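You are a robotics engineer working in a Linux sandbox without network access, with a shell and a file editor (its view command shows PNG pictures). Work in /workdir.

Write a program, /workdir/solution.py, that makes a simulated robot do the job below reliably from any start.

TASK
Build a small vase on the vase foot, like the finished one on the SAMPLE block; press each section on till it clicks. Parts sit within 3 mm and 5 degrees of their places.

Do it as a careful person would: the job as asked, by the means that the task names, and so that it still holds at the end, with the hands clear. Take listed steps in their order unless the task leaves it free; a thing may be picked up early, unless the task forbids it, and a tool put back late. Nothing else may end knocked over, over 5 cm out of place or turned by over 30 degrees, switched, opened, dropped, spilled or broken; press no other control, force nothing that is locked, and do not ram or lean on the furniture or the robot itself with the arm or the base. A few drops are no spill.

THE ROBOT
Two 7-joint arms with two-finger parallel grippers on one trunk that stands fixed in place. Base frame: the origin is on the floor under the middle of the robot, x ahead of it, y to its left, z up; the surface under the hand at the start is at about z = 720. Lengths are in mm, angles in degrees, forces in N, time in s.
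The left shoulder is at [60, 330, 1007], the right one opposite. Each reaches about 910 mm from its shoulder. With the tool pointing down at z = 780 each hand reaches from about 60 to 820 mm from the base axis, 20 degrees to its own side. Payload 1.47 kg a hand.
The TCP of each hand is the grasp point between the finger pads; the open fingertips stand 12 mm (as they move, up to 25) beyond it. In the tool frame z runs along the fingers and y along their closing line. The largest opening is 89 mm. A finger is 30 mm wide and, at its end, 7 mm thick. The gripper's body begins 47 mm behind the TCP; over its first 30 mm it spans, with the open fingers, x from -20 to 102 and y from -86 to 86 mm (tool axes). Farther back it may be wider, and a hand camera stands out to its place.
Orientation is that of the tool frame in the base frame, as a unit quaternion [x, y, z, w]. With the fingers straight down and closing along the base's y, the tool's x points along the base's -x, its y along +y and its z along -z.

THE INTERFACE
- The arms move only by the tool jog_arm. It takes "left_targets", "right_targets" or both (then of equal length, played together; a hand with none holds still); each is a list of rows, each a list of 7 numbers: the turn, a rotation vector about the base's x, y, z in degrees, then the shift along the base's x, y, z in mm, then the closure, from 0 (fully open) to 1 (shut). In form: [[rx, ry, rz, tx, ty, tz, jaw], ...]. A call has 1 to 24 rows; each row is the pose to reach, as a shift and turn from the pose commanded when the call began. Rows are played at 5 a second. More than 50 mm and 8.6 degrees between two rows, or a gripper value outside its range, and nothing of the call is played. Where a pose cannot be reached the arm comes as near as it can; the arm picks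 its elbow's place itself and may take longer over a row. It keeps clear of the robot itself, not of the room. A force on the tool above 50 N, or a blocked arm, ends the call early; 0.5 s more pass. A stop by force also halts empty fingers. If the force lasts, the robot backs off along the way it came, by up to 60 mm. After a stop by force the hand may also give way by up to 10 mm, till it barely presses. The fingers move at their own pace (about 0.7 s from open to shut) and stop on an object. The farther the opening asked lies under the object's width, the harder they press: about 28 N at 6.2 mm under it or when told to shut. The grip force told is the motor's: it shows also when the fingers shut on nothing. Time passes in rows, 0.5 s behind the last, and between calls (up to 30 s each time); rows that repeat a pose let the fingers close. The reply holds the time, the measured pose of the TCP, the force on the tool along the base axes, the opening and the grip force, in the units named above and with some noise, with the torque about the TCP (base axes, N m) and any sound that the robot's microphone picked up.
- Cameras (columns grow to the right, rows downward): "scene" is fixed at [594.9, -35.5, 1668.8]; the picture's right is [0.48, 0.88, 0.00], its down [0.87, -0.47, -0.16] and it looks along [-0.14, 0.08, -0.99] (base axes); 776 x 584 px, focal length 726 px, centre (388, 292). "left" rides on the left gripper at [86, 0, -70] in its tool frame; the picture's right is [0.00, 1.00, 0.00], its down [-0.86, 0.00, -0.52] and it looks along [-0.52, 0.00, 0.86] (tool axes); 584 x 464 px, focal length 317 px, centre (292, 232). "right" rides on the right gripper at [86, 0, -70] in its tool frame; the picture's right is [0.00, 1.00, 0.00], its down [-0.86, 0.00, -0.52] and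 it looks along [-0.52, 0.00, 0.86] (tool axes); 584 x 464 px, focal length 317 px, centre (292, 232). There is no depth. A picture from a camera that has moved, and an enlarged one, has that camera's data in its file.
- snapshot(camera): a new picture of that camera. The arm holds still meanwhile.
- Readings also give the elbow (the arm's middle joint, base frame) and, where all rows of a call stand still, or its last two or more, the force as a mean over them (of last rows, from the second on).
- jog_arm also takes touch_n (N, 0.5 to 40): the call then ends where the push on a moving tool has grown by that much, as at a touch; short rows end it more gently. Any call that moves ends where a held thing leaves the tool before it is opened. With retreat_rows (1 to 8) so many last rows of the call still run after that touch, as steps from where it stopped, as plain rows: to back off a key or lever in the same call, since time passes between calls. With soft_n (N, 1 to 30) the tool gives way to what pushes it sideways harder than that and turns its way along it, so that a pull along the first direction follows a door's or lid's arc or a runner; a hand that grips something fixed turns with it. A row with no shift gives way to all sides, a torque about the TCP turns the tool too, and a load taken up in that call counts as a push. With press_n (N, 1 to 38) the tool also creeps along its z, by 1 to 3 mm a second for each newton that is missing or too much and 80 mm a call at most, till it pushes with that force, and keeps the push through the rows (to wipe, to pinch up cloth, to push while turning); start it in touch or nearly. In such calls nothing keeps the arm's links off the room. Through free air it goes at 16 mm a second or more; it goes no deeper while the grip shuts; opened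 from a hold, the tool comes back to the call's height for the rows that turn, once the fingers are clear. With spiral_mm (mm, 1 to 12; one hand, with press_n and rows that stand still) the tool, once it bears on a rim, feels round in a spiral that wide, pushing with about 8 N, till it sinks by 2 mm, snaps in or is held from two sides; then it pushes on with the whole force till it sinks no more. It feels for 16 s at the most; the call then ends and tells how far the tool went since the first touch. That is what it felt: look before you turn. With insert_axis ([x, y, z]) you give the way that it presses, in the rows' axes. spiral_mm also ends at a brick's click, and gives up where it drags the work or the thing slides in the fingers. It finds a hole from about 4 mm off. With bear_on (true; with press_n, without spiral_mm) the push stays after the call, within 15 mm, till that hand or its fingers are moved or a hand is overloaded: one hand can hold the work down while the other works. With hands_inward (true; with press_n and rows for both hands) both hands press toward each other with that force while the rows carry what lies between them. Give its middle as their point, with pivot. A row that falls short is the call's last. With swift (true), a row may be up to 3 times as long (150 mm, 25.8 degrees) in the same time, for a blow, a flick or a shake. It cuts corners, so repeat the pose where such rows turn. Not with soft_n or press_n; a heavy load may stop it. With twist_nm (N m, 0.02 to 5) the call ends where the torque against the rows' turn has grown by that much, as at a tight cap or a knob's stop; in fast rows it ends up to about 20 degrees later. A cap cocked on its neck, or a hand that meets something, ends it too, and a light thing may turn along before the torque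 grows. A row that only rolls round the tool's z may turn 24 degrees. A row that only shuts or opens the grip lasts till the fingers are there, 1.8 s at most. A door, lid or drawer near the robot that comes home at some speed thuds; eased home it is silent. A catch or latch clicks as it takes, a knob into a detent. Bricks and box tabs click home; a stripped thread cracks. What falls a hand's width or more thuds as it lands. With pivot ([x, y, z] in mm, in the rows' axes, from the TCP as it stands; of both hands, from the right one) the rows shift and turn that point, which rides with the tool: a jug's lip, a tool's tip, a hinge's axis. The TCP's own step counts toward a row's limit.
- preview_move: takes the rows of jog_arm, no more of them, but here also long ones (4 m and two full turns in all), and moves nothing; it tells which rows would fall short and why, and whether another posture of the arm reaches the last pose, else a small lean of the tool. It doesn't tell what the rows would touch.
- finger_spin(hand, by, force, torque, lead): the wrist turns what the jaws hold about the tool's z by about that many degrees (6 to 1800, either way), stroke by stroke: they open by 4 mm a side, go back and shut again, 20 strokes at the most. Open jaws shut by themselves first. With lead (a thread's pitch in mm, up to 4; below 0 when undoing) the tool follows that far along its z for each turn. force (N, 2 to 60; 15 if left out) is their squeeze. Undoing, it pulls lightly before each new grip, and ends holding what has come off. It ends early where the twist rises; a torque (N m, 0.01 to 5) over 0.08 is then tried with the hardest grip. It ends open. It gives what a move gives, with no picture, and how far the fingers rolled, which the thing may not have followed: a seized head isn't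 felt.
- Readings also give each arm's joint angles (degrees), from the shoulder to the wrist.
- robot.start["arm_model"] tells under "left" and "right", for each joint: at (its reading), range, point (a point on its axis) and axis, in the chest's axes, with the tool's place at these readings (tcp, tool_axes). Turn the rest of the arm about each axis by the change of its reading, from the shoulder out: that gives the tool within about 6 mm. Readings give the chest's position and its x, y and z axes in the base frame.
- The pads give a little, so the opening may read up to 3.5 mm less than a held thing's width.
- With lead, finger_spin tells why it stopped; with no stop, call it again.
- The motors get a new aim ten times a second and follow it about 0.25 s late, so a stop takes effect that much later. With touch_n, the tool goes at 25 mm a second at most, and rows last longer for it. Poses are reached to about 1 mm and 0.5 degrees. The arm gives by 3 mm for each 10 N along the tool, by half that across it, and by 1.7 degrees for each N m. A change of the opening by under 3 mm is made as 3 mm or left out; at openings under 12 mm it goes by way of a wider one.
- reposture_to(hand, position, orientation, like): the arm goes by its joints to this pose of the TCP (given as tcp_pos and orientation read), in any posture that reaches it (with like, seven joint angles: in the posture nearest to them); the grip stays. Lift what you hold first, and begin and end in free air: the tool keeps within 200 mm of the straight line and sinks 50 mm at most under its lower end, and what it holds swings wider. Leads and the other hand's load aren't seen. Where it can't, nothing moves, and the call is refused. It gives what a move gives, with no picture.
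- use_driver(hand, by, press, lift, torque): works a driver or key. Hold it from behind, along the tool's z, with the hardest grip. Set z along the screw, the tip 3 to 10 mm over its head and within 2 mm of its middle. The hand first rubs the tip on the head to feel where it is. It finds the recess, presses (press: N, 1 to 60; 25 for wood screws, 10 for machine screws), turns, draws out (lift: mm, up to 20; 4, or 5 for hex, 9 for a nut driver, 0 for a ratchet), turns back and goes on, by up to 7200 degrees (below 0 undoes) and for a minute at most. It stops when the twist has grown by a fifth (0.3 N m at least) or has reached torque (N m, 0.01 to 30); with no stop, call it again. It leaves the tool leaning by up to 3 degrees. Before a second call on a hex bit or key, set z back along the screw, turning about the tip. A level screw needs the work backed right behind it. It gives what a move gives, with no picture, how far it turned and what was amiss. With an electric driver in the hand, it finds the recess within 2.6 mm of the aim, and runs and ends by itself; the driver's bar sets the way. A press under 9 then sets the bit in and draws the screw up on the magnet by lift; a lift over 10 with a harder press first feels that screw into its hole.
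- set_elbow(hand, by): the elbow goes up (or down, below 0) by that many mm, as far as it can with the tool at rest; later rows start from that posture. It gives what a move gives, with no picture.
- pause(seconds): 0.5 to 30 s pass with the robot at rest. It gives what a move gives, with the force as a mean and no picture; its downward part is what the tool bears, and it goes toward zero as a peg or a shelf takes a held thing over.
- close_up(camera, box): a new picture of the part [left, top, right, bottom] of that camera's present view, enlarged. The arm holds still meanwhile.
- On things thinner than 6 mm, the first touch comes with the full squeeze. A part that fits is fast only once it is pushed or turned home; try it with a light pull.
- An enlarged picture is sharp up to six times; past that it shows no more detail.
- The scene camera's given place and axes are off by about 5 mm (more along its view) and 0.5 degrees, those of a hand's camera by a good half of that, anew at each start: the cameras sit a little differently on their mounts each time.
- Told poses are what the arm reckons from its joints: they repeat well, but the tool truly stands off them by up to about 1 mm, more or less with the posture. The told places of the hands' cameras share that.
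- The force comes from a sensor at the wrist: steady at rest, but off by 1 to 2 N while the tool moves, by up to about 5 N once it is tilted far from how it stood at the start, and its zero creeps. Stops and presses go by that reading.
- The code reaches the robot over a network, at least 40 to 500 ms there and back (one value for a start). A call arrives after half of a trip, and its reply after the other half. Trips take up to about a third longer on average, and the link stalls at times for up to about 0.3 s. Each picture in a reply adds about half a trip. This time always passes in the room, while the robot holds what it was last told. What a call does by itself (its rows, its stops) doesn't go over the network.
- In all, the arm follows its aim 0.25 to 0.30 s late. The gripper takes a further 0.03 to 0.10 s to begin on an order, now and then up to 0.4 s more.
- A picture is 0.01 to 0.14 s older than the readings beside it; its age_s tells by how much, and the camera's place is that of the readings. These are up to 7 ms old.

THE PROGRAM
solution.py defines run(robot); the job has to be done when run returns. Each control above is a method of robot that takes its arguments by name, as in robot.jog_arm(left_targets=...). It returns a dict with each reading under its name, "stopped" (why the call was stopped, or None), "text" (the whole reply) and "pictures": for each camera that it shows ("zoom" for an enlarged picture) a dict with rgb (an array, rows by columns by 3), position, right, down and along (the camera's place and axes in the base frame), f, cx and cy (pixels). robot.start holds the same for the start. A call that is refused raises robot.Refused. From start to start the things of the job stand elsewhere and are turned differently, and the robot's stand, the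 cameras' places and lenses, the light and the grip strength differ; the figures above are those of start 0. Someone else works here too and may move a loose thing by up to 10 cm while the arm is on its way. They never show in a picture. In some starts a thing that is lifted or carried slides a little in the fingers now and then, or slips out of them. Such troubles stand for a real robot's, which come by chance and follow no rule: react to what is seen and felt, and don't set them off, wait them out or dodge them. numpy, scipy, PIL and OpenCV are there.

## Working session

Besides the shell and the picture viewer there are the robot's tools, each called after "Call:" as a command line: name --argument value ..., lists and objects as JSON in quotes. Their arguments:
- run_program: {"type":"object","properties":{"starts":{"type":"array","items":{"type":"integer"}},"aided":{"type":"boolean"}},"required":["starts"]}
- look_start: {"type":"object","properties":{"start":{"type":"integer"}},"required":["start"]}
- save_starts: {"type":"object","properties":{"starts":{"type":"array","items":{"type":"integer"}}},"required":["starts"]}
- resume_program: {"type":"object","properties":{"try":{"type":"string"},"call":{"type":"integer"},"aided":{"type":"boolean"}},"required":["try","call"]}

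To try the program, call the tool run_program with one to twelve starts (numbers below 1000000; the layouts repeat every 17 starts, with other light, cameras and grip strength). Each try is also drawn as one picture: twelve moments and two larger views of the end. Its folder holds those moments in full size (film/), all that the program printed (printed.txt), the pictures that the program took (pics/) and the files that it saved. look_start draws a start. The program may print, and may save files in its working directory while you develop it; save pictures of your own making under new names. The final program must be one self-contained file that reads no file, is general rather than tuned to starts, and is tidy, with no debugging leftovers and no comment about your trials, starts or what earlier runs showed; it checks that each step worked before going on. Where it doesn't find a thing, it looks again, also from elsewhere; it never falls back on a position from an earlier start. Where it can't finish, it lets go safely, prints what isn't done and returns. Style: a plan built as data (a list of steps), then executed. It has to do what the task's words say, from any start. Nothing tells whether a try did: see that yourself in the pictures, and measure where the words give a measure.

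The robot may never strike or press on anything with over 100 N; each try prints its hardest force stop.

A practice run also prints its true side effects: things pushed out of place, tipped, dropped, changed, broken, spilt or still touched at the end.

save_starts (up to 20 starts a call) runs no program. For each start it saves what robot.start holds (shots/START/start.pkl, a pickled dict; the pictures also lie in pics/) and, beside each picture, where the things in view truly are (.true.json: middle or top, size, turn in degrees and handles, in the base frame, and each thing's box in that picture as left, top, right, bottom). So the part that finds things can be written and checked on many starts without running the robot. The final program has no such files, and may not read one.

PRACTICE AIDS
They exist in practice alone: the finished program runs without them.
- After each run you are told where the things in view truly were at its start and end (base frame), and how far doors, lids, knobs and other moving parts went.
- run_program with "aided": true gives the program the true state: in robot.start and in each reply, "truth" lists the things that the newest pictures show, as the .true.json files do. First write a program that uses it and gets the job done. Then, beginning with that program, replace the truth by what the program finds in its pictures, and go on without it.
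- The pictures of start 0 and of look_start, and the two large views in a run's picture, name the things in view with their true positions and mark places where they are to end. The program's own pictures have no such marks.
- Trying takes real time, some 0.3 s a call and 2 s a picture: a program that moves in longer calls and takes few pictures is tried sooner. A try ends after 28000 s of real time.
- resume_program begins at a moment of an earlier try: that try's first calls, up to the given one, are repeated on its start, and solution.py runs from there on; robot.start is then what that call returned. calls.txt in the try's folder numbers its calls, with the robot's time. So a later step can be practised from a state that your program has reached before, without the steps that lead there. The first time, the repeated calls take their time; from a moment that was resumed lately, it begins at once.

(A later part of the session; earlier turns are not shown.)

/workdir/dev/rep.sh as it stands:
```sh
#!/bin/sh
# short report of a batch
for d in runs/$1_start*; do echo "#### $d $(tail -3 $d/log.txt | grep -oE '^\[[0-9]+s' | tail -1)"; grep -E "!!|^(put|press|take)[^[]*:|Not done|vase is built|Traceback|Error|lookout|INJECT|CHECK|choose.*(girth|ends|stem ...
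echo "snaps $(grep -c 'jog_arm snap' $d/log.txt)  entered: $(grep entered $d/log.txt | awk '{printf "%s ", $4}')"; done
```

Call:
run_program --starts '[42,43,44,45]' --aided true

```text
start 42: the program ran to its end; ended at 617 s after 362 calls; force stops 0; side effects: none; picture: runs/022_start42/film.png
truly, at the start (base frame, mm): vase foot middle [550.0, 45.0, 737.0], turned -157.0 degrees; lower belly cup middle [396.0, -6.0, 736.0], turned 92.0 degrees; belly ring middle [642.0, 155.0, 736.0], turned -24.0 degrees; shoulder ring middle [393.0, -171.0, 736.0], turned 90.0 degrees; neck cone middle [469.0, 86.0, 740.0], turned -91.0 degrees; neck collar middle [550.0, -154.0, 733.0], turned -135.0 degrees; neck bead middle [589.0, -40.0, 733.0], turned -29.0 degrees; throat tube middle [411.0, -82.0, 730.0], turned 105.0 degrees; fluted mouth middle [521.0, 167.0, 734.0], turned -123.0 degrees; small sample vase middle [714.0, -49.0, 857.0], turned -135.0 degrees; hammer middle [693.0, -240.0, 736.0], turned -127.0 degrees; sample block middle [714.0, -49.0, 734.0], turned -135.0 degrees
truly, at the end (base frame, mm): vase foot middle [551.0, 44.0, 737.0], turned -157.0 degrees; lower belly cup middle [551.0, 44.0, 761.0], turned 106.0 degrees; belly ring middle [551.0, 44.0, 785.0], turned -38.0 degrees; shoulder ring middle [551.0, 44.0, 809.0], turned 116.0 degrees; neck cone middle [551.0, 44.0, 837.0], turned -122.0 degrees; neck collar middle [551.0, 44.0, 862.0], turned -120.0 degrees; neck bead middle [551.0, 44.0, 880.0], turned 50.0 degrees; throat tube middle [551.0, 44.0, 900.0], turned 168.0 degrees; fluted mouth middle [551.0, 44.0, 922.0], turned -134.0 degrees
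put on the neck cone: the left hand stopped short: stopped in row 5 (left hand): the held thing left the tool; the commanded pose is now the measured one
put on the throat tube: the left hand stopped short: INJECTED slip
put on the throat tube: the left hand stopped short: stopped in row 5 (left hand): the held thing left the tool; the commanded pose is now the measured one
The vase is built; every section clicked.

start 43: the program ran to its end; ended at 1171 s after 584 calls; force stops 0; side effects: none; picture: runs/022_start43/film.png
truly, at the start (base frame, mm): vase foot middle [560.0, -169.0, 737.0], turned 64.0 degrees; lower belly cup middle [635.0, -223.0, 736.0], turned -128.0 degrees; belly ring middle [667.0, 65.0, 736.0], turned 99.0 degrees; shoulder ring middle [433.0, -227.0, 736.0], turned -126.0 degrees; neck cone middle [811.0, 123.0, 740.0], turned -115.0 degrees; neck collar middle [562.0, -35.0, 733.0], turned -37.0 degrees; neck bead middle [716.0, -25.0, 733.0], turned -144.0 degrees; throat tube middle [719.0, -97.0, 730.0], turned -10.0 degrees; fluted mouth middle [765.0, 201.0, 734.0], turned 27.0 degrees; small sample vase middle [785.0, -120.0, 857.0], turned -135.0 degrees
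truly, at the end (base frame, mm): vase foot middle [627.0, -154.0, 737.0], turned 68.0 degrees; lower belly cup middle [627.0, -154.0, 761.0], turned 2.0 degrees; belly ring middle [627.0, -154.0, 785.0], turned 114.0 degrees; shoulder ring middle [627.0, -154.0, 809.0], turned -109.0 degrees; neck cone middle [627.0, -154.0, 837.0], turned -125.0 degrees; neck collar middle [627.0, -154.0, 862.0], turned -51.0 degrees; neck bead middle [627.0, -154.0, 880.0], turned 92.0 degrees; throat tube middle [627.0, -154.0, 900.0], turned -119.0 degrees; fluted mouth middle [627.0, -154.0, 922.0], turned 95.0 degrees
put on the lower belly cup: the vase is not where it seemed to be
put on the shoulder ring: the right hand stopped short: INJECTED slip
put on the neck bead: the right hand stopped short: INJECTED slip
put on the throat tube: the left hand stopped short: INJECTED slip
put on the fluted mouth: the left hand stopped short: INJECTED slip
put on the fluted mouth: no hand can get a grip on the fluted mouth
The vase is built; every section clicked.

start 44: the program ran to its end; ended at 611 s after 202 calls; force stops 0; side effects: none; picture: runs/022_start44/film.png
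truly, at the start (base frame, mm): vase foot middle [528.0, -54.0, 737.0], turned -5.0 degrees; lower belly cup middle [344.0, -84.0, 736.0], turned -12.0 degrees; belly ring middle [782.0, 123.0, 736.0], turned -133.0 degrees; shoulder ring middle [651.0, 13.0, 736.0], turned -109.0 degrees; neck cone middle [697.0, 157.0, 740.0], turned -43.0 degrees; neck collar middle [463.0, -240.0, 733.0], turned -81.0 degrees; neck bead middle [495.0, 35.0, 733.0], turned -89.0 degrees; throat tube middle [459.0, -106.0, 730.0], turned 91.0 degrees; fluted mouth middle [580.0, 163.0, 734.0], turned -9.0 degrees; small sample vase middle [714.0, -49.0, 857.0], turned -135.0 degrees; hammer middle [693.0, -240.0, 736.0], turned -127.0 degrees; sample block middle [714.0, -49.0, 734.0], turned -135.0 degrees
truly, at the end (base frame, mm): vase foot middle [529.0, -54.0, 737.0], turned -5.0 degrees; lower belly cup middle [481.0, -47.0, 743.0], turned -13.0 degrees; belly ring middle [782.0, 123.0, 736.0], turned -133.0 degrees; shoulder ring middle [651.0, 13.0, 736.0], turned -109.0 degrees; neck cone middle [697.0, 157.0, 740.0], turned -43.0 degrees; neck collar middle [463.0, -240.0, 733.0], turned -81.0 degrees; neck bead middle [495.0, 35.0, 733.0], turned -89.0 degrees; throat tube middle [459.0, -106.0, 730.0], turned 91.0 degrees; fluted mouth middle [580.0, 163.0, 734.0], turned -9.0 degrees
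put on the lower belly cup: the left hand stopped short: INJECTED slip
put on the lower belly cup: no hand can get a grip on the lower belly cup
put on the lower belly cup: no hand can get a grip on the lower belly cup
put on the lower belly cup: no hand can get a grip on the lower belly cup
put on the lower belly cup: the lower belly cup is not where it seemed to be
put on the lower belly cup: the lower belly cup is not where it seemed to be
put on the lower belly cup: no hand can get a grip on the lower belly cup
put on the lower belly cup: the lower belly cup is not where it seemed to be
Not done: put on the lower belly cup; press home the lower belly cup; put on the belly ring; press home the belly ring; put on the shoulder ring; press home the shoulder ring; put on the neck cone; press home the neck cone; put on the neck collar; press home the neck collar; put on the neck bead; press home the neck bead; put on the throat tube; press home the throat tube; put on the fluted mouth; press home the fluted mouth

start 45: the program ran to its end; ended at 1264 s after 543 calls; force stops 0; side effects: none; picture: runs/022_start45/film.png
truly, at the start (base frame, mm): vase foot middle [463.0, -189.0, 737.0], turned -151.0 degrees; lower belly cup middle [407.0, -91.0, 736.0], turned -12.0 degrees; belly ring middle [634.0, -68.0, 736.0], turned 39.0 degrees; shoulder ring middle [599.0, -165.0, 736.0], turned -171.0 degrees; neck cone middle [712.0, 34.0, 740.0], turned -32.0 degrees; neck collar middle [487.0, -71.0, 733.0], turned -78.0 degrees; neck bead middle [527.0, -31.0, 733.0], turned 95.0 degrees; throat tube middle [503.0, -299.0, 730.0], turned -98.0 degrees; fluted mouth middle [630.0, 108.0, 734.0], turned 123.0 degrees; hammer middle [693.0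, -311.0, 736.0], turned -127.0 degrees; small sample vase middle [714.0, -120.0, 857.0], turned -135.0 degrees; sample block middle [714.0, -120.0, 734.0], turned -135.0 degrees; marker pen middle [792.0, -396.0, 729.0], turned -120.0 degrees
truly, at the end (base frame, mm): vase foot middle [465.0, -191.0, 737.0], turned -150.0 degrees; lower belly cup middle [465.0, -191.0, 762.0], turned -10.0 degrees; belly ring middle [465.0, -191.0, 785.0], turned 67.0 degrees; shoulder ring middle [465.0, -191.0, 809.0], turned -157.0 degrees; neck cone middle [465.0, -191.0, 837.0], turned 157.0 degrees; neck collar middle [465.0, -191.0, 863.0], turned -161.0 degrees; neck bead middle [465.0, -191.0, 880.0], turned -131.0 degrees; throat tube middle [465.0, -191.0, 901.0], turned 39.0 degrees; fluted mouth middle [465.0, -191.0, 922.0], turned 103.0 degrees
put on the shoulder ring: the left hand stopped short: INJECTED slip
put on the neck cone: the left hand stopped short: INJECTED slip
put on the neck bead: the left hand stopped short: INJECTED slip
put on the neck bead: the left hand stopped short: stopped in row 3 (left hand): the held thing left the tool; the commanded pose is now the measured one
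put on the throat tube: the right hand stopped short: INJECTED slip
The vase is built; every section clicked.
```

```bash
cd /workdir; dev/rep.sh 022 200
```

```text
#### runs/022_start42 [612s
[28s c17] lookout left [ 621.91 67.98 1080. -25. 25. ]
[39s c20] lookout right [ 621.91 -67.98 1080. 25. 25. ]
put on the neck cone: the left hand stopped short: stopped in row 5 (left hand): the held thing left the tool
[257s c171] CHECK neck cone true [470.0, 93.0, 740.0] 0 seen (([470., 94., 740.]), 0)
[454s c272] INJECT throat tube [399.75 -50.84 793.55]
[465s c281] CHECK throat tube true [381.0, -69.0, 730.0] 86 seen (([382., -68., 730.]), 86)
put on the throat tube: the left hand stopped short: stopped in row 5 (left hand): the held thing left the tool
[510s c300] CHECK throat tube true [390.0, -70.0, 735.0] 0 seen (([390., -69., 735.]), 0)
The vase is built; every section clicked.
snaps 8  entered: 6.9 6.4 6.02 6.63 5.15 6.73 6.85 6.87 
#### runs/022_start43 [1166s
put on the lower belly cup: the vase is not where it seemed to be
[99s c61] INJECT lower belly cup [ 504.83 -188.11 790.48]
[106s c77] CHECK lower belly cup true [495.0, -122.0, 736.0] 180 seen (([ 497., -124., 736.]), 180)
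[106s c77] choose inf None 26.28 ('right', 'girth', ([ 496.19, -124.6 , 748.82, 25.22, -30. ]))
[185s c106] CHECK lower belly cup true [513.0, -121.0, 748.0] 111 seen (([ 514., -121., 749.]), 112)
[185s c106] choose inf None 6.28 ('right', 'girth', ([ 514.53, -110.54, 751.73, 85.46, -30. ]))
[263s c135] CHECK lower belly cup true [511.0, -116.0, 742.0] 69 seen (([ 512., -116., 743.]), 68)
[434s c219] INJECT shoulder ring [ 489.7 -203.49 774.34]
[443s c233] CHECK shoulder ring true [454.0, -234.0, 736.0] 0 seen (([ 456., -234., 736.]), 0)
 !! c354 jog_arm snap, pop None
[693s c377] INJECT neck bead [637.62 -42.83 780.38]
[703s c388] CHECK neck bead true [717.0, -6.0, 731.0] 114 seen (([715., -6., 731.]), 114)
[703s c388] choose inf None 6.37 ('right', 'girth', ([716.55, -5.38, 749.72, 33.37, 12. ]))
[772s c411] CHECK neck bead true [613.0, 7.0, 731.0] 99 seen (([613., 5., 732.]), 100)
[854s c445] choose inf None 20.03 ('left', 'ends', ([714.81, -87.9 , 747.64, -69.12, 56. ]))
[893s c457] INJECT throat tube [672.14 60.55 766.46]
[906s c468] CHECK throat tube true [629.0, -17.0, 731.0] 86 seen (([629., -17., 730.]), 86)
[991s c509] INJECT fluted mouth [668.63 37.22 772.99]
[1003s c519] CHECK fluted mouth true [749.0, 79.0, 734.0] 180 seen (([748., 78., 734.]), 180)
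[1003s c519] choose inf None 13.6 ('right', 'stem', ([736.83, 77.66, 765.34, 0.65, 56. ]))
[1065s c542] CHECK fluted mouth true [613.0, 1.0, 736.0] 63 seen (([ 998., -509., 739.]), 69)
put on the fluted mouth: no hand can get a grip on the fluted mouth
[1065s c547] CHECK fluted mouth true [613.0, 1.0, 736.0] 63 seen (([613., 1., 736.]), 62)
The vase is built; every section clicked.
snaps 9  entered: 6.43 6.55 6.4 6.01 6.05 7.06 6.48 7.83 
#### runs/022_start44 [606s
[100s c60] INJECT lower belly cup [515.82 -44.87 775.48]
[111s c77] CHECK lower belly cup true [481.0, -47.0, 743.0] 68 seen (([481., -49., 743.]), 68)
put on the lower belly cup: no hand can get a grip on the lower belly cup
[111s c90] CHECK lower belly cup true [481.0, -47.0, 743.0] 68 seen (([481., -49., 743.]), 68)
put on the lower belly cup: no hand can get a grip on the lower belly cup
[111s c103] CHECK lower belly cup true [481.0, -47.0, 743.0] 68 seen (([481., -49., 743.]), 68)
put on the lower belly cup: no hand can get a grip on the lower belly cup
[111s c116] CHECK lower belly cup true [481.0, -47.0, 743.0] 68 seen (([ 666., -617., 744.]), 50)
[111s c116] choose inf None 19.4 ('right', 'girth', ([ 670. , -620.9 , 756.01, -15.9 , 0. ]))
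[365s c150] CHECK lower belly cup true [481.0, -47.0, 743.0] 68 seen (([ 671., -575., 749.]), 103)
[365s c150] choose inf None 7.57 ('right', 'girth', ([ 676.28, -569.49, 754.04, 44.52, 0. ]))
put on the lower belly cup: the lower belly cup is not where it seemed to be
[430s c168] CHECK lower belly cup true [481.0, -47.0, 743.0] 68 seen (([ 681., -585., 749.]), 103)
[430s c168] choose inf None 6.32 ('right', 'girth', ([ 686.3 , -579.59, 754.02, 44.49, 0. ]))
put on the lower belly cup: the lower belly cup is not where it seemed to be
[496s c186] CHECK lower belly cup true [481.0, -47.0, 743.0] 68 seen (([481., -48., 743.]), 68)
put on the lower belly cup: no hand can get a grip on the lower belly cup
[496s c199] CHECK lower belly cup true [481.0, -47.0, 743.0] 68 seen (([ 667., -615., 744.]), 50)
[496s c199] choose inf None 18.48 ('right', 'girth', ([ 669.58, -619.11, 755.85, -15.96, 12. ]))
put on the lower belly cup: the lower belly cup is not where it seemed to be
Not done: put on the lower belly cup; press home the lower belly cup; put on the belly ring; press home the belly ring; put on the shoulder ring; press home the shoulder ring; put on the neck cone; pr
snaps 0  entered: 
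#### runs/022_start45 [1257s
[268s c133] INJECT shoulder ring [ 427.84 -126.59 814.67]
[282s c147] CHECK shoulder ring true [457.0, -133.0, 736.0] 0 seen (([ 456., -133., 736.]), 0)
[400s c192] INJECT neck cone [ 480.03 -111.98 786.33]
[413s c205] CHECK neck cone true [409.0, -97.0, 735.0] 105 seen (([407., -98., 735.]), 105)
[413s c205] choose 22.54 ('left', ([436.22, -98.5 , 747.17, -1.67, 0. ])) 2.25 ('left', 'girth', ([387.82, -97.09, 748.86, -1.67, 0. ]))
[477s c228] CHECK neck cone true [582.0, 34.0, 735.0] 105 seen (([581., 34., 735.]), 105)
[685s c318] INJECT neck bead [ 429.52 -135.38 801.98]
[698s c329] CHECK neck bead true [483.0, -88.0, 731.0] 114 seen (([482., -89., 731.]), 114)
[698s c329] choose inf None 4.81 ('left', 'girth', ([480.88, -89.71, 749.72, 38.34, -12. ]))
[771s c350] CHECK neck bead true [502.0, -31.0, 731.0] 99 seen (([501., -31., 732.]), 100)
 !! c372 jog_arm thud stopped in row 3 (left hand): the held thing left the tool
put on the neck bead: the left hand stopped short: stopped in row 3 (left hand): the held thing left the tool
[856s c384] CHECK neck bead true [482.0, -112.0, 731.0] 114 seen (([ 481., -112., 731.]), 114)
[856s c384] choose inf None 10.93 ('left', 'girth', ([ 478.98, -111.09, 751.57, 20.65, -30. ]))
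[921s c405] CHECK neck bead true [546.0, -54.0, 733.0] 71 seen (([545., -54., 733.]), 72)
[1003s c436] choose 8.63 ('right', ([ 482.29, -290.61, 748.24, 158.9 , 4.29])) 4.88 ('right', 'ends', ([ 503.69, -298.86, 745.35, -111.1 , 0. ]))
[1059s c460] choose 7.13 ('right', ([ 482.3 , -290.59, 748.24, 158.92, 4.29])) 3.38 ('right', 'ends', ([ 503.7 , -298.84, 745.35, -111.08, 0. ]))
[1100s c470] INJECT throat tube [ 564.57 -182.58 783.63]
[1110s c479] CHECK throat tube true [573.0, -237.0, 730.0] 86 seen (([ 573., -237., 730.]), 86)
The vase is built; every section clicked.
snaps 8  entered: 1.49 6.79 -0.05 6.45 6.56 3.07 3.47 9.13 6.73 2.2 2.31 6.56 5.93 6.44 
```

```bash
cd /workdir && sed -n 1,16p runs/022_start42/log.txt | cut -c1-260; grep -E "search" runs/022_start44/log.txt runs/022_start43/log.txt | cut -c1-330 | tail -22; ls runs/022_start44/pics | head -60 | tr '\n' ' '; ls runs/022_start42/pics | head -12 | tr '\n' ' '
```

```text
[0s c0] ===== put on the lower belly cup 0
[11s c15]    found fluted mouth 1.52 0.0
[11s c15]    found shoulder ring 1.46 0.0
[11s c15]    found neck bead 1.45 0.0
[11s c15]    found lower belly cup 1.44 0.0
[11s c15]    found neck cone 1.38 0.0
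[11s c15]    found belly ring 1.34 0.0
[11s c15]    found neck collar 1.22 0.0
[11s c15]    found vase 1.22 0.0
[11s c15]    found throat tube 1.22 85.71
[11s c15] survey [] {'fluted mouth': (([523., 169., 734.]), 0), 'shoulder ring': (([ 392., -168.,  736.]), 0), 'neck bead': (([589., -38., 733.]), 0), 'lower belly cup': (([397.,  -3., 736.]), 0), 'neck cone': (([470.,  88., 740.]), 0), 'belly ring': (([643., 
[28s c17] lookout left [ 621.91   67.98 1080.    -25.     25.  ]
[39s c20] lookout right [ 621.91  -67.98 1080.     25.     25.  ]
[39s c21] choose 3.27 ('left', ([396.89,  -2.5 , 766.13, -44.62,   0.  ])) 0.77 None
[52s c26] sight shoulder ring [ 390.64 -170.57  721.96] [-1.82 -2.73  1.96] 0.53 [] #1
[56s c28] sight shoulder ring [ 393.48 -169.16  721.76] [3.33 0.75 1.76] 0.52 [] #2
runs/022_start44/log.txt:[111s c77]    search lower belly cup [((0.51), ([488., -48., 743.]), 68), ((0.23), ([ 528., -470.,  748.]), 89), ((0.32), ([ 689., -585.,  749.]), 103)]
runs/022_start44/log.txt:[111s c90]    search lower belly cup [((0.51), ([488., -48., 743.]), 68), ((0.43), ([ 526., -490.,  748.]), 89), ((0.42), ([ 673., -618.,  744.]), 50)]
runs/022_start44/log.txt:[111s c103]    search lower belly cup [((0.51), ([488., -48., 743.]), 68), ((0.27), ([ 529., -475.,  748.]), 89), ((0.33), ([ 674., -618.,  744.]), 50)]
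runs/022_start44/log.txt:[111s c116]    search lower belly cup [((0.51), ([488., -48., 743.]), 68), ((0.23), ([ 528., -472.,  748.]), 89), ((0.43), ([ 674., -617.,  744.]), 50)]
runs/022_start44/log.txt:[365s c150]    search lower belly cup [((0.51), ([488., -48., 743.]), 68), ((0.43), ([ 527., -491.,  748.]), 89), ((0.46), ([ 679., -575.,  749.]), 103)]
runs/022_start44/log.txt:[430s c168]    search lower belly cup [((0.51), ([488., -48., 743.]), 68), ((0.22), ([ 530., -476.,  748.]), 89), ((0.44), ([ 689., -585.,  749.]), 103)]
runs/022_start44/log.txt:[496s c186]    search lower belly cup [((0.51), ([488., -48., 743.]), 68), ((0.27), ([ 529., -475.,  748.]), 89), ((0.33), ([ 682., -578.,  749.]), 103)]
runs/022_start44/log.txt:[496s c199]    search lower belly cup [((0.51), ([488., -48., 743.]), 68), ((0.43), ([ 525., -485.,  748.]), 89), ((0.44), ([ 675., -616.,  744.]), 50)]
runs/022_start43/log.txt:[106s c77]    search lower belly cup [((0.7), ([ 496., -120.,  736.]), 180), ((0.62), ([ 496., -119.,  736.]), 180)]
runs/022_start43/log.txt:[185s c106]    search lower belly cup [((0.32), ([ 515., -118.,  749.]), 112), ((0.28), ([ 998., -507.,  743.]), 68), ((0.51), ([ 514., -118.,  749.]), 112), ((0.4), ([ 721., -597.,  749.]), 112)]
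runs/022_start43/log.txt:[263s c135]    search lower belly cup [((0.52), ([ 512., -114.,  743.]), 68), ((0.45), ([ 512., -114.,  743.]), 68)]
runs/022_start43/log.txt:[443s c233]    search shoulder ring [((0.64), ([ 457., -230.,  736.]), 0), ((0.56), ([ 457., -230.,  736.]), 0)]
runs/022_start43/log.txt:[703s c388]    search neck bead [((0.58), ([713.,  -4., 731.]), 114), ((0.49), ([713.,  -4., 731.]), 114)]
runs/022_start43/log.txt:[772s c411]    search neck bead [((0.56), ([611.,   7., 732.]), 100), ((0.43), ([612.,   8., 733.]), 84)]
runs/022_start43/log.txt:[854s c445]    search throat tube [((0.51), ([716., -93., 730.]), 86), ((0.43), ([716., -93., 730.]), 86)]
runs/022_start43/log.txt:[906s c468]    search throat tube [((0.55), ([627., -15., 730.]), 86), ((0.48), ([627., -15., 730.]), 86)]
runs/022_start43/log.txt:[1003s c519]    search fluted mouth [((0.71), ([745.,  79., 734.]), 180), ((0.64), ([745.,  79., 734.]), 180)]
runs/022_start43/log.txt:[1065s c542]    search fluted mouth [((0.37), ([ 989., -505.,  736.]), 62), ((0.35), ([611.,   2., 736.]), 62), ((0.53), ([ 997., -506.,  739.]), 69), ((0.53), ([ 719., -600.,  736.]), 62)]
runs/022_start43/log.txt:[1065s c547]    search fluted mouth [((0.42), ([611.,   3., 736.]), 62), ((0.39), ([611.,  -9., 746.]), 93)]
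000_left.json 000_left.png 000_right.json 000_right.png 000_scene.json 000_scene.png 007_scene.json 007_scene.png 008_zoom.json 008_zoom.png 009_zoom.json 009_zoom.png 010_zoom.json 010_zoom.png 011_zoom.json 011_zoom.png 012_zoom.json 012_zoom.png 013_zoom.json 013_zoom.png 014_zoom.json 014_zoom.png 015_zoom.json 015_zoom.png 016_zoom.json 016_zoom.png 017_zoom.json 017_zoom.png 018_zoom.json 018_zoom.png 019_zoom.json 019_zoom.png 024_zoom.json 024_zoom.png 027_zoom.json 027_zoom.png 029_zoom.json 029_zoom.png 032_zoom.json 032_zoom.png 034_zoom.json 034_zoom.png 037_zoom.json 037_zoom.png 039_zoom.json 039_zoom.png 043_scene.json 043_scene.png 044_zoom.json 044_zoom.png 045_zoom.json 045_zoom.png 046_zoom.json 046_zoom.png 047_zoom.json 047_zoom.png 048_zoom.json 048_zoom.png 049_zoom.json 049_zoom.png 000_left.json 000_left.png 000_right.json 000_right.png 000_scene.json 000_scene.png 007_scene.json 007_scene.png 008_zoom.json 008_zoom.png 009_zoom.json 009_zoom.png 
```

```bash
cd /workdir && ls runs/022_start44/pics/*scene.png | tr '\n' ' '; python3 - <<'E'
from PIL import Image
import glob,numpy as np
a=Image.open('runs/022_start42/pics/007_scene.png').convert('RGB'); fs=sorted(glob.glob('runs/022_start44/pics/*scene.png')); b=Image.open(fs[-1]).convert('RGB')
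Image.fromarray(np.hstack([np.array(a),np.array(b)])).save('v/a.png')
E
```

```text
runs/022_start44/pics/000_scene.png runs/022_start44/pics/007_scene.png runs/022_start44/pics/043_scene.png runs/022_start44/pics/078_scene.png runs/022_start44/pics/092_scene.png runs/022_start44/pics/106_scene.png runs/022_start44/pics/120_scene.png runs/022_start44/pics/158_scene.png runs/022_start44/pics/178_scene.png runs/022_start44/pics/197_scene.png runs/022_start44/pics/210_scene.png 
```

View /workdir/v/a.png

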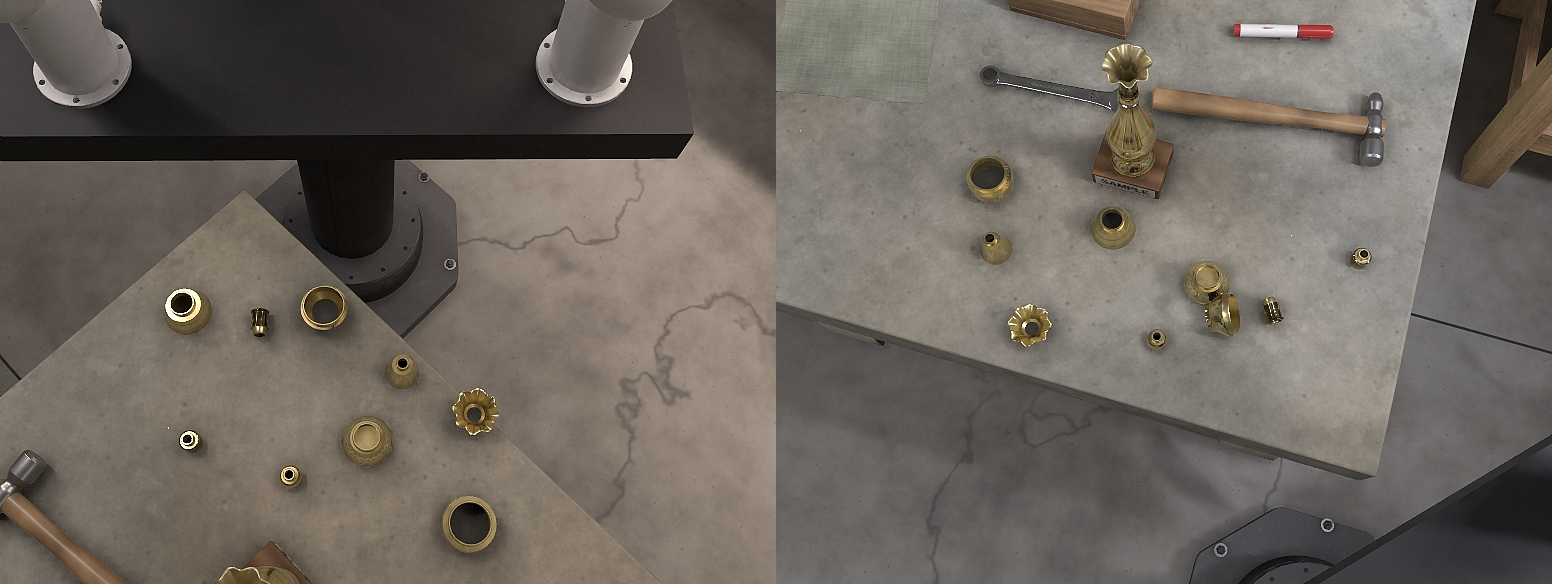

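```bash
cd /workdir && awk '/CHECK neck cone true \[582/,/put on the neck bead 0/' runs/022_start45/log.txt | grep -v "found\|stack " | cut -c1-210 | head -50; awk '/CHECK neck bead true \[546/,/put on the throat tube 0/' runs/022_start45/log.txt | grep -v "found\|stack " | cut -c1-210 | head -50
```

```text
[477s c228] CHECK neck cone true [582.0, 34.0, 735.0] 105 seen (([581.,  34., 735.]), 105)
[477s c228] survey [] {'fluted mouth': (([629., 107., 734.]), 0), 'neck bead': (([525., -31., 733.]), 0), 'neck collar': (([485., -71., 733.]), 0), 'throat tube': (([ 503., -299.,  730.]), 86), 'neck cone': (([
[477s c228] choose 1.88 ('left', ([605.55,  19.24, 747.17, -30.69,   0.  ])) -2.62 None
[501s c230] sight neck cone [564.58  44.83 738.95] [ 0.67  0.87 -0.86] 0.5 [] #33
[503s c232] sight neck cone [565.19  44.74 739.53] [ 0.26  0.09 -0.28] 0.54 [] #34
[503s c232] both [598.13  24.27 728.61] [ 0.08  0.08 -0.02] [ 0.82 -0.51 -0.26] 0.47 0.54 TRUE [582.0, 34.0, 735.0] 105
[511s c234] down [-0.13  0.27  0.15] [0.  0.2 0.6] None
[513s c235] grip 14.4 15.14 [-0.13  0.37  0.35] [0.  0.1 1. ] 28.3
[515s c236] yaw -127.24 [ 475.5  -175.21  881.38 -127.24  105.19]
[520s c238] load [-1.43  0.03 -0.21] [ 0.    0.   -0.01] 0.16 [(0.46)] 14.0 #35 TRUE [473.0, -179.0, 896.0] 2
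[520s c239] sight shoulder ring [ 467.01 -188.31  722.97] [3.48 2.63 2.97] 0.33 [] #36
[524s c241] load [ 0.27  0.06 -0.53] [-0.   -0.    0.01] 0.44 [(0.43)] 14.0 #37 TRUE [467.0, -190.0, 858.0] 2
[524s c242] sight shoulder ring [ 464.19 -190.91  719.85] [-1.84 -1.15 -0.15] 0.39 [] #38
[524s c242] both [ 465.55 -189.11  828.3 ] [-0.78 -0.29  0.56] [-0.05 -0.02  1.  ] 0.18 0.34 TRUE [464.0, -190.0, 809.0] 0
[527s c243] over [-0.43 -0.23  0.16] [-0.3 -0.2  0.2] [-137.6  -74.3  152.5   65.5  118.7  121.4 -129.9]
[531s c244] entered 3.07 [ 0.47 -0.33 -5.54] [ 0.2 -0.3  0.9] True None
[534s c245] entered 3.47 [ 0.57 -0.83 -6.04] [ 0.2 -0.5  1.2] True None
[537s c248] load [-0.12 -0.1   0.07] [-0.  0.  0.] 0.45 [(0.48)] 14.0 #39 TRUE [475.0, -177.0, 897.0] 0
[537s c249] sight shoulder ring [ 466.25 -189.47  721.99] [0.22 0.29 1.99] 0.32 [] #40
[541s c251] load [ 0.71  0.02 -1.25] [-0.01  0.    0.02] 0.5 [(0.49)] 14.0 #41 TRUE [466.0, -190.0, 857.0] 1
[541s c252] sight shoulder ring [ 464.34 -190.87  719.98] [-1.25 -0.41 -0.02] 0.39 [] #42
[541s c252] both [ 464.71 -189.41  827.15] [-1.03  0.25  0.34] [-0.03 -0.    1.  ] 0.12 0.15 TRUE [464.0, -190.0, 809.0] 0
[544s c253] over [ 0.02 -0.3  -0.3 ] [-0.5  0.   0. ] [-137.7  -76.1  152.4   63.9  120.6  122.6 -129.5]
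[549s c254] entered 9.13 [ -0.08  -0.6  -11.7 ] [ 0.  -0.2  1.7] True None
[549s c254] ===== press home the neck cone 0
[549s c254]   press [0. 0. 0.] [ 0.  -0.2  1.7] None 14.0
[551s c255]   press [ 0.  -0.3 -0.2] [-0.3  0.8  5.4] None 14.0
[553s c256]   press [ 0.1 -0.3 -0.4] [-0.8  1.1 10.3] None 14.0
[555s c257]   press [-0.1  0.  -0.3] [ 0.2  1.5 14.1] None 14.0
[556s c258]   press [ 0.2 -0.4 -0.4] [-1.5  3.5 17.1] None 14.0
    !! c259 jog_arm snap None
[558s c259]   press [-0.2 -0.5 -1.4] [ 0.1  2.8 18.9] snap 14.0
[560s c260] eased [ 0.   0.5 -0.8] [-0.2 -1.6  0.9]
[564s c262] ===== put on the neck collar 0
[579s c272] survey [] {'fluted mouth': (([629., 108., 734.]), 0), 'neck bead': (([526., -31., 733.]), 0), 'neck collar': (([486., -71., 733.]), 0), 'throat tube': (([ 503., -299.,  730.]), 86)} [ 463.97 -191.15
[579s c272] choose 2.38 ('left', ([485.69, -71.13, 762.98,  31.7 ,   0.  ])) -0.12 None
[596s c275] sight neck collar [486.33 -71.12 720.85] [0.64 0.01 0.85] 0.53 [0.45 0.24] #43
[599s c277] sight neck collar [486.52 -71.38 720.5 ] [ 0.45 -0.13  0.5 ] 0.58 [] #44
[599s c277] both [486.42 -71.45 745.87] [ 0.11 -0.13 -0.02] [0. 0. 1.] 0.39 0.58 TRUE [487.0, -71.0, 733.0] 0
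[604s c279] down [-0.62  0.35  0.2 ] [0.  0.  0.5] None
[606s c280] grip 13.6 14.48 [-0.62  0.15  0.4 ] [ 0.  -0.1  0.7] 27.8
[608s c281] yaw -52.22 [ 463.73 -190.76  912.98  -52.22   -0.3 ]
[612s c283] load [-0.14  0.06 -0.13] [-0.01  0.01  0.  ] 0.36 [(0.56)] 13.6 #45 TRUE [427.0, -144.0, 892.0] 0
[612s c284] sight neck cone [ 464.38 -191.44  720.81] [ 0.41 -0.29  0.81] 0.38 [] #46
[615s c286] load [ 0.14 -0.02 -0.07] [-0.  0.  0.] 0.54 [(0.54)] 13.6 #47 TRUE [465.0, -191.0, 882.0] 0
[615s c287] sight neck cone [ 464.4  -191.05  720.13] [0.06 0.3  0.13] 0.31 [] #48
[615s c287] both [ 464.26 -191.24  858.14] [0.11 0.11 0.01] [-0.01  0.    1.  ] 0.37 0.31 TRUE [464.0, -191.0, 837.0] 0
[619s c288] over [-0.06 -0.1  -0.03] [-0.2  0.1  0.3] [-104.1  -49.8  137.7   64.3   31.9   77.5  -14.7]
[624s c289] entered 6.73 [ 0.04  0.1  -9.23] [-0.3  0.1  1.1] True None
[624s c289] ===== press home the neck collar 0
[921s c405] CHECK neck bead true [546.0, -54.0, 733.0] 71 seen (([545., -54., 733.]), 72)
[921s c405] survey [] {'fluted mouth': (([629., 108., 734.]), 0), 'throat tube': (([ 504., -299.,  730.]), 86), 'neck bead': (([545., -54., 733.]), 72)} [ 464.41 -191.79  720.  ]
[921s c405] choose 4.86 ('left', ([568.03, -61.37, 753.72, -17.6 ,   0.  ])) 0.36 None
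[947s c407] sight neck bead [533.27 -50.69 729.7 ] [-0.57 -0.17  0.43] 0.5 [0.15] #63
[950s c409] sight neck bead [534.19 -50.25 729.71] [1.11 0.28 0.45] 0.47 [] #64
[950s c409] both [555.85 -57.52 735.87] [ 0.1   0.19 -0.03] [ 0.9  -0.3   0.31] 0.34 0.45 TRUE [546.0, -54.0, 733.0] 71
[955s c411] down [-0.09 -0.22 -0.32] [-0.6 -0.9  0.7] None
[957s c412] grip 13.2 13.6 [-0.09 -0.12 -0.32] [-0.5 -0.7  0.8] 28.2
[960s c413] yaw -127.22 [ 471.54 -182.41  928.88 -127.22   71.58]
[965s c415] load [ 1.35  0.   -1.45] [-0.    0.   -0.01] 0.23 [(0.56)] 13.2 #65 TRUE [456.0, -203.0, 942.0] 0
[965s c416] sight neck collar [ 464.71 -192.05  719.93] [ 0.29 -0.26 -0.07] 0.43 [] #66
[968s c418] load [-0.03 -0.03  0.12] [-0.  0. -0.] 0.54 [(0.54)] 13.2 #67 TRUE [465.0, -192.0, 900.0] 1
[968s c419] sight neck collar [ 464.87 -191.34  720.32] [0.13 0.73 0.32] 0.2 [] #68
[968s c419] both [ 464.73 -191.41  875.08] [ 0.01  0.61 -0.15] [-0.  0.  1.] 0.14 0.27 TRUE [465.0, -191.0, 863.0] 0
[972s c420] over [ 0.05 -0.53  0.15] [-0.8 -0.9  0.7] [-11.8  98.   95.3  79.9 -32.8  63.2 -74.8]
[977s c421] entered 6.56 [-0.15  0.07 -9.05] [-0.3 -0.2  1.2] True None
[977s c421] ===== press home the neck bead 0
[977s c421]   press [0. 0. 0.] [-0.3 -0.2  1.2] None 13.2
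[978s c422]   press [ 0.2  0.  -0.2] [-0.5  0.1  4.5] None 13.2
[980s c423]   press [ 0.5  0.  -0.4] [-0.7  0.5  9.8] None 13.2
[982s c424]   press [ 0.3  0.2 -0.7] [-0.3  0.1 13.6] None 13.2
    !! c425 jog_arm snap None
[984s c425]   press [ 0.1  0.6 -1.5] [-0.6  0.5 15.1] snap 13.2
[986s c426] eased [ 0.1  0.3 -1.3] [-0.2 -0.2  0.5]
[990s c428] ===== put on the throat tube 0
```

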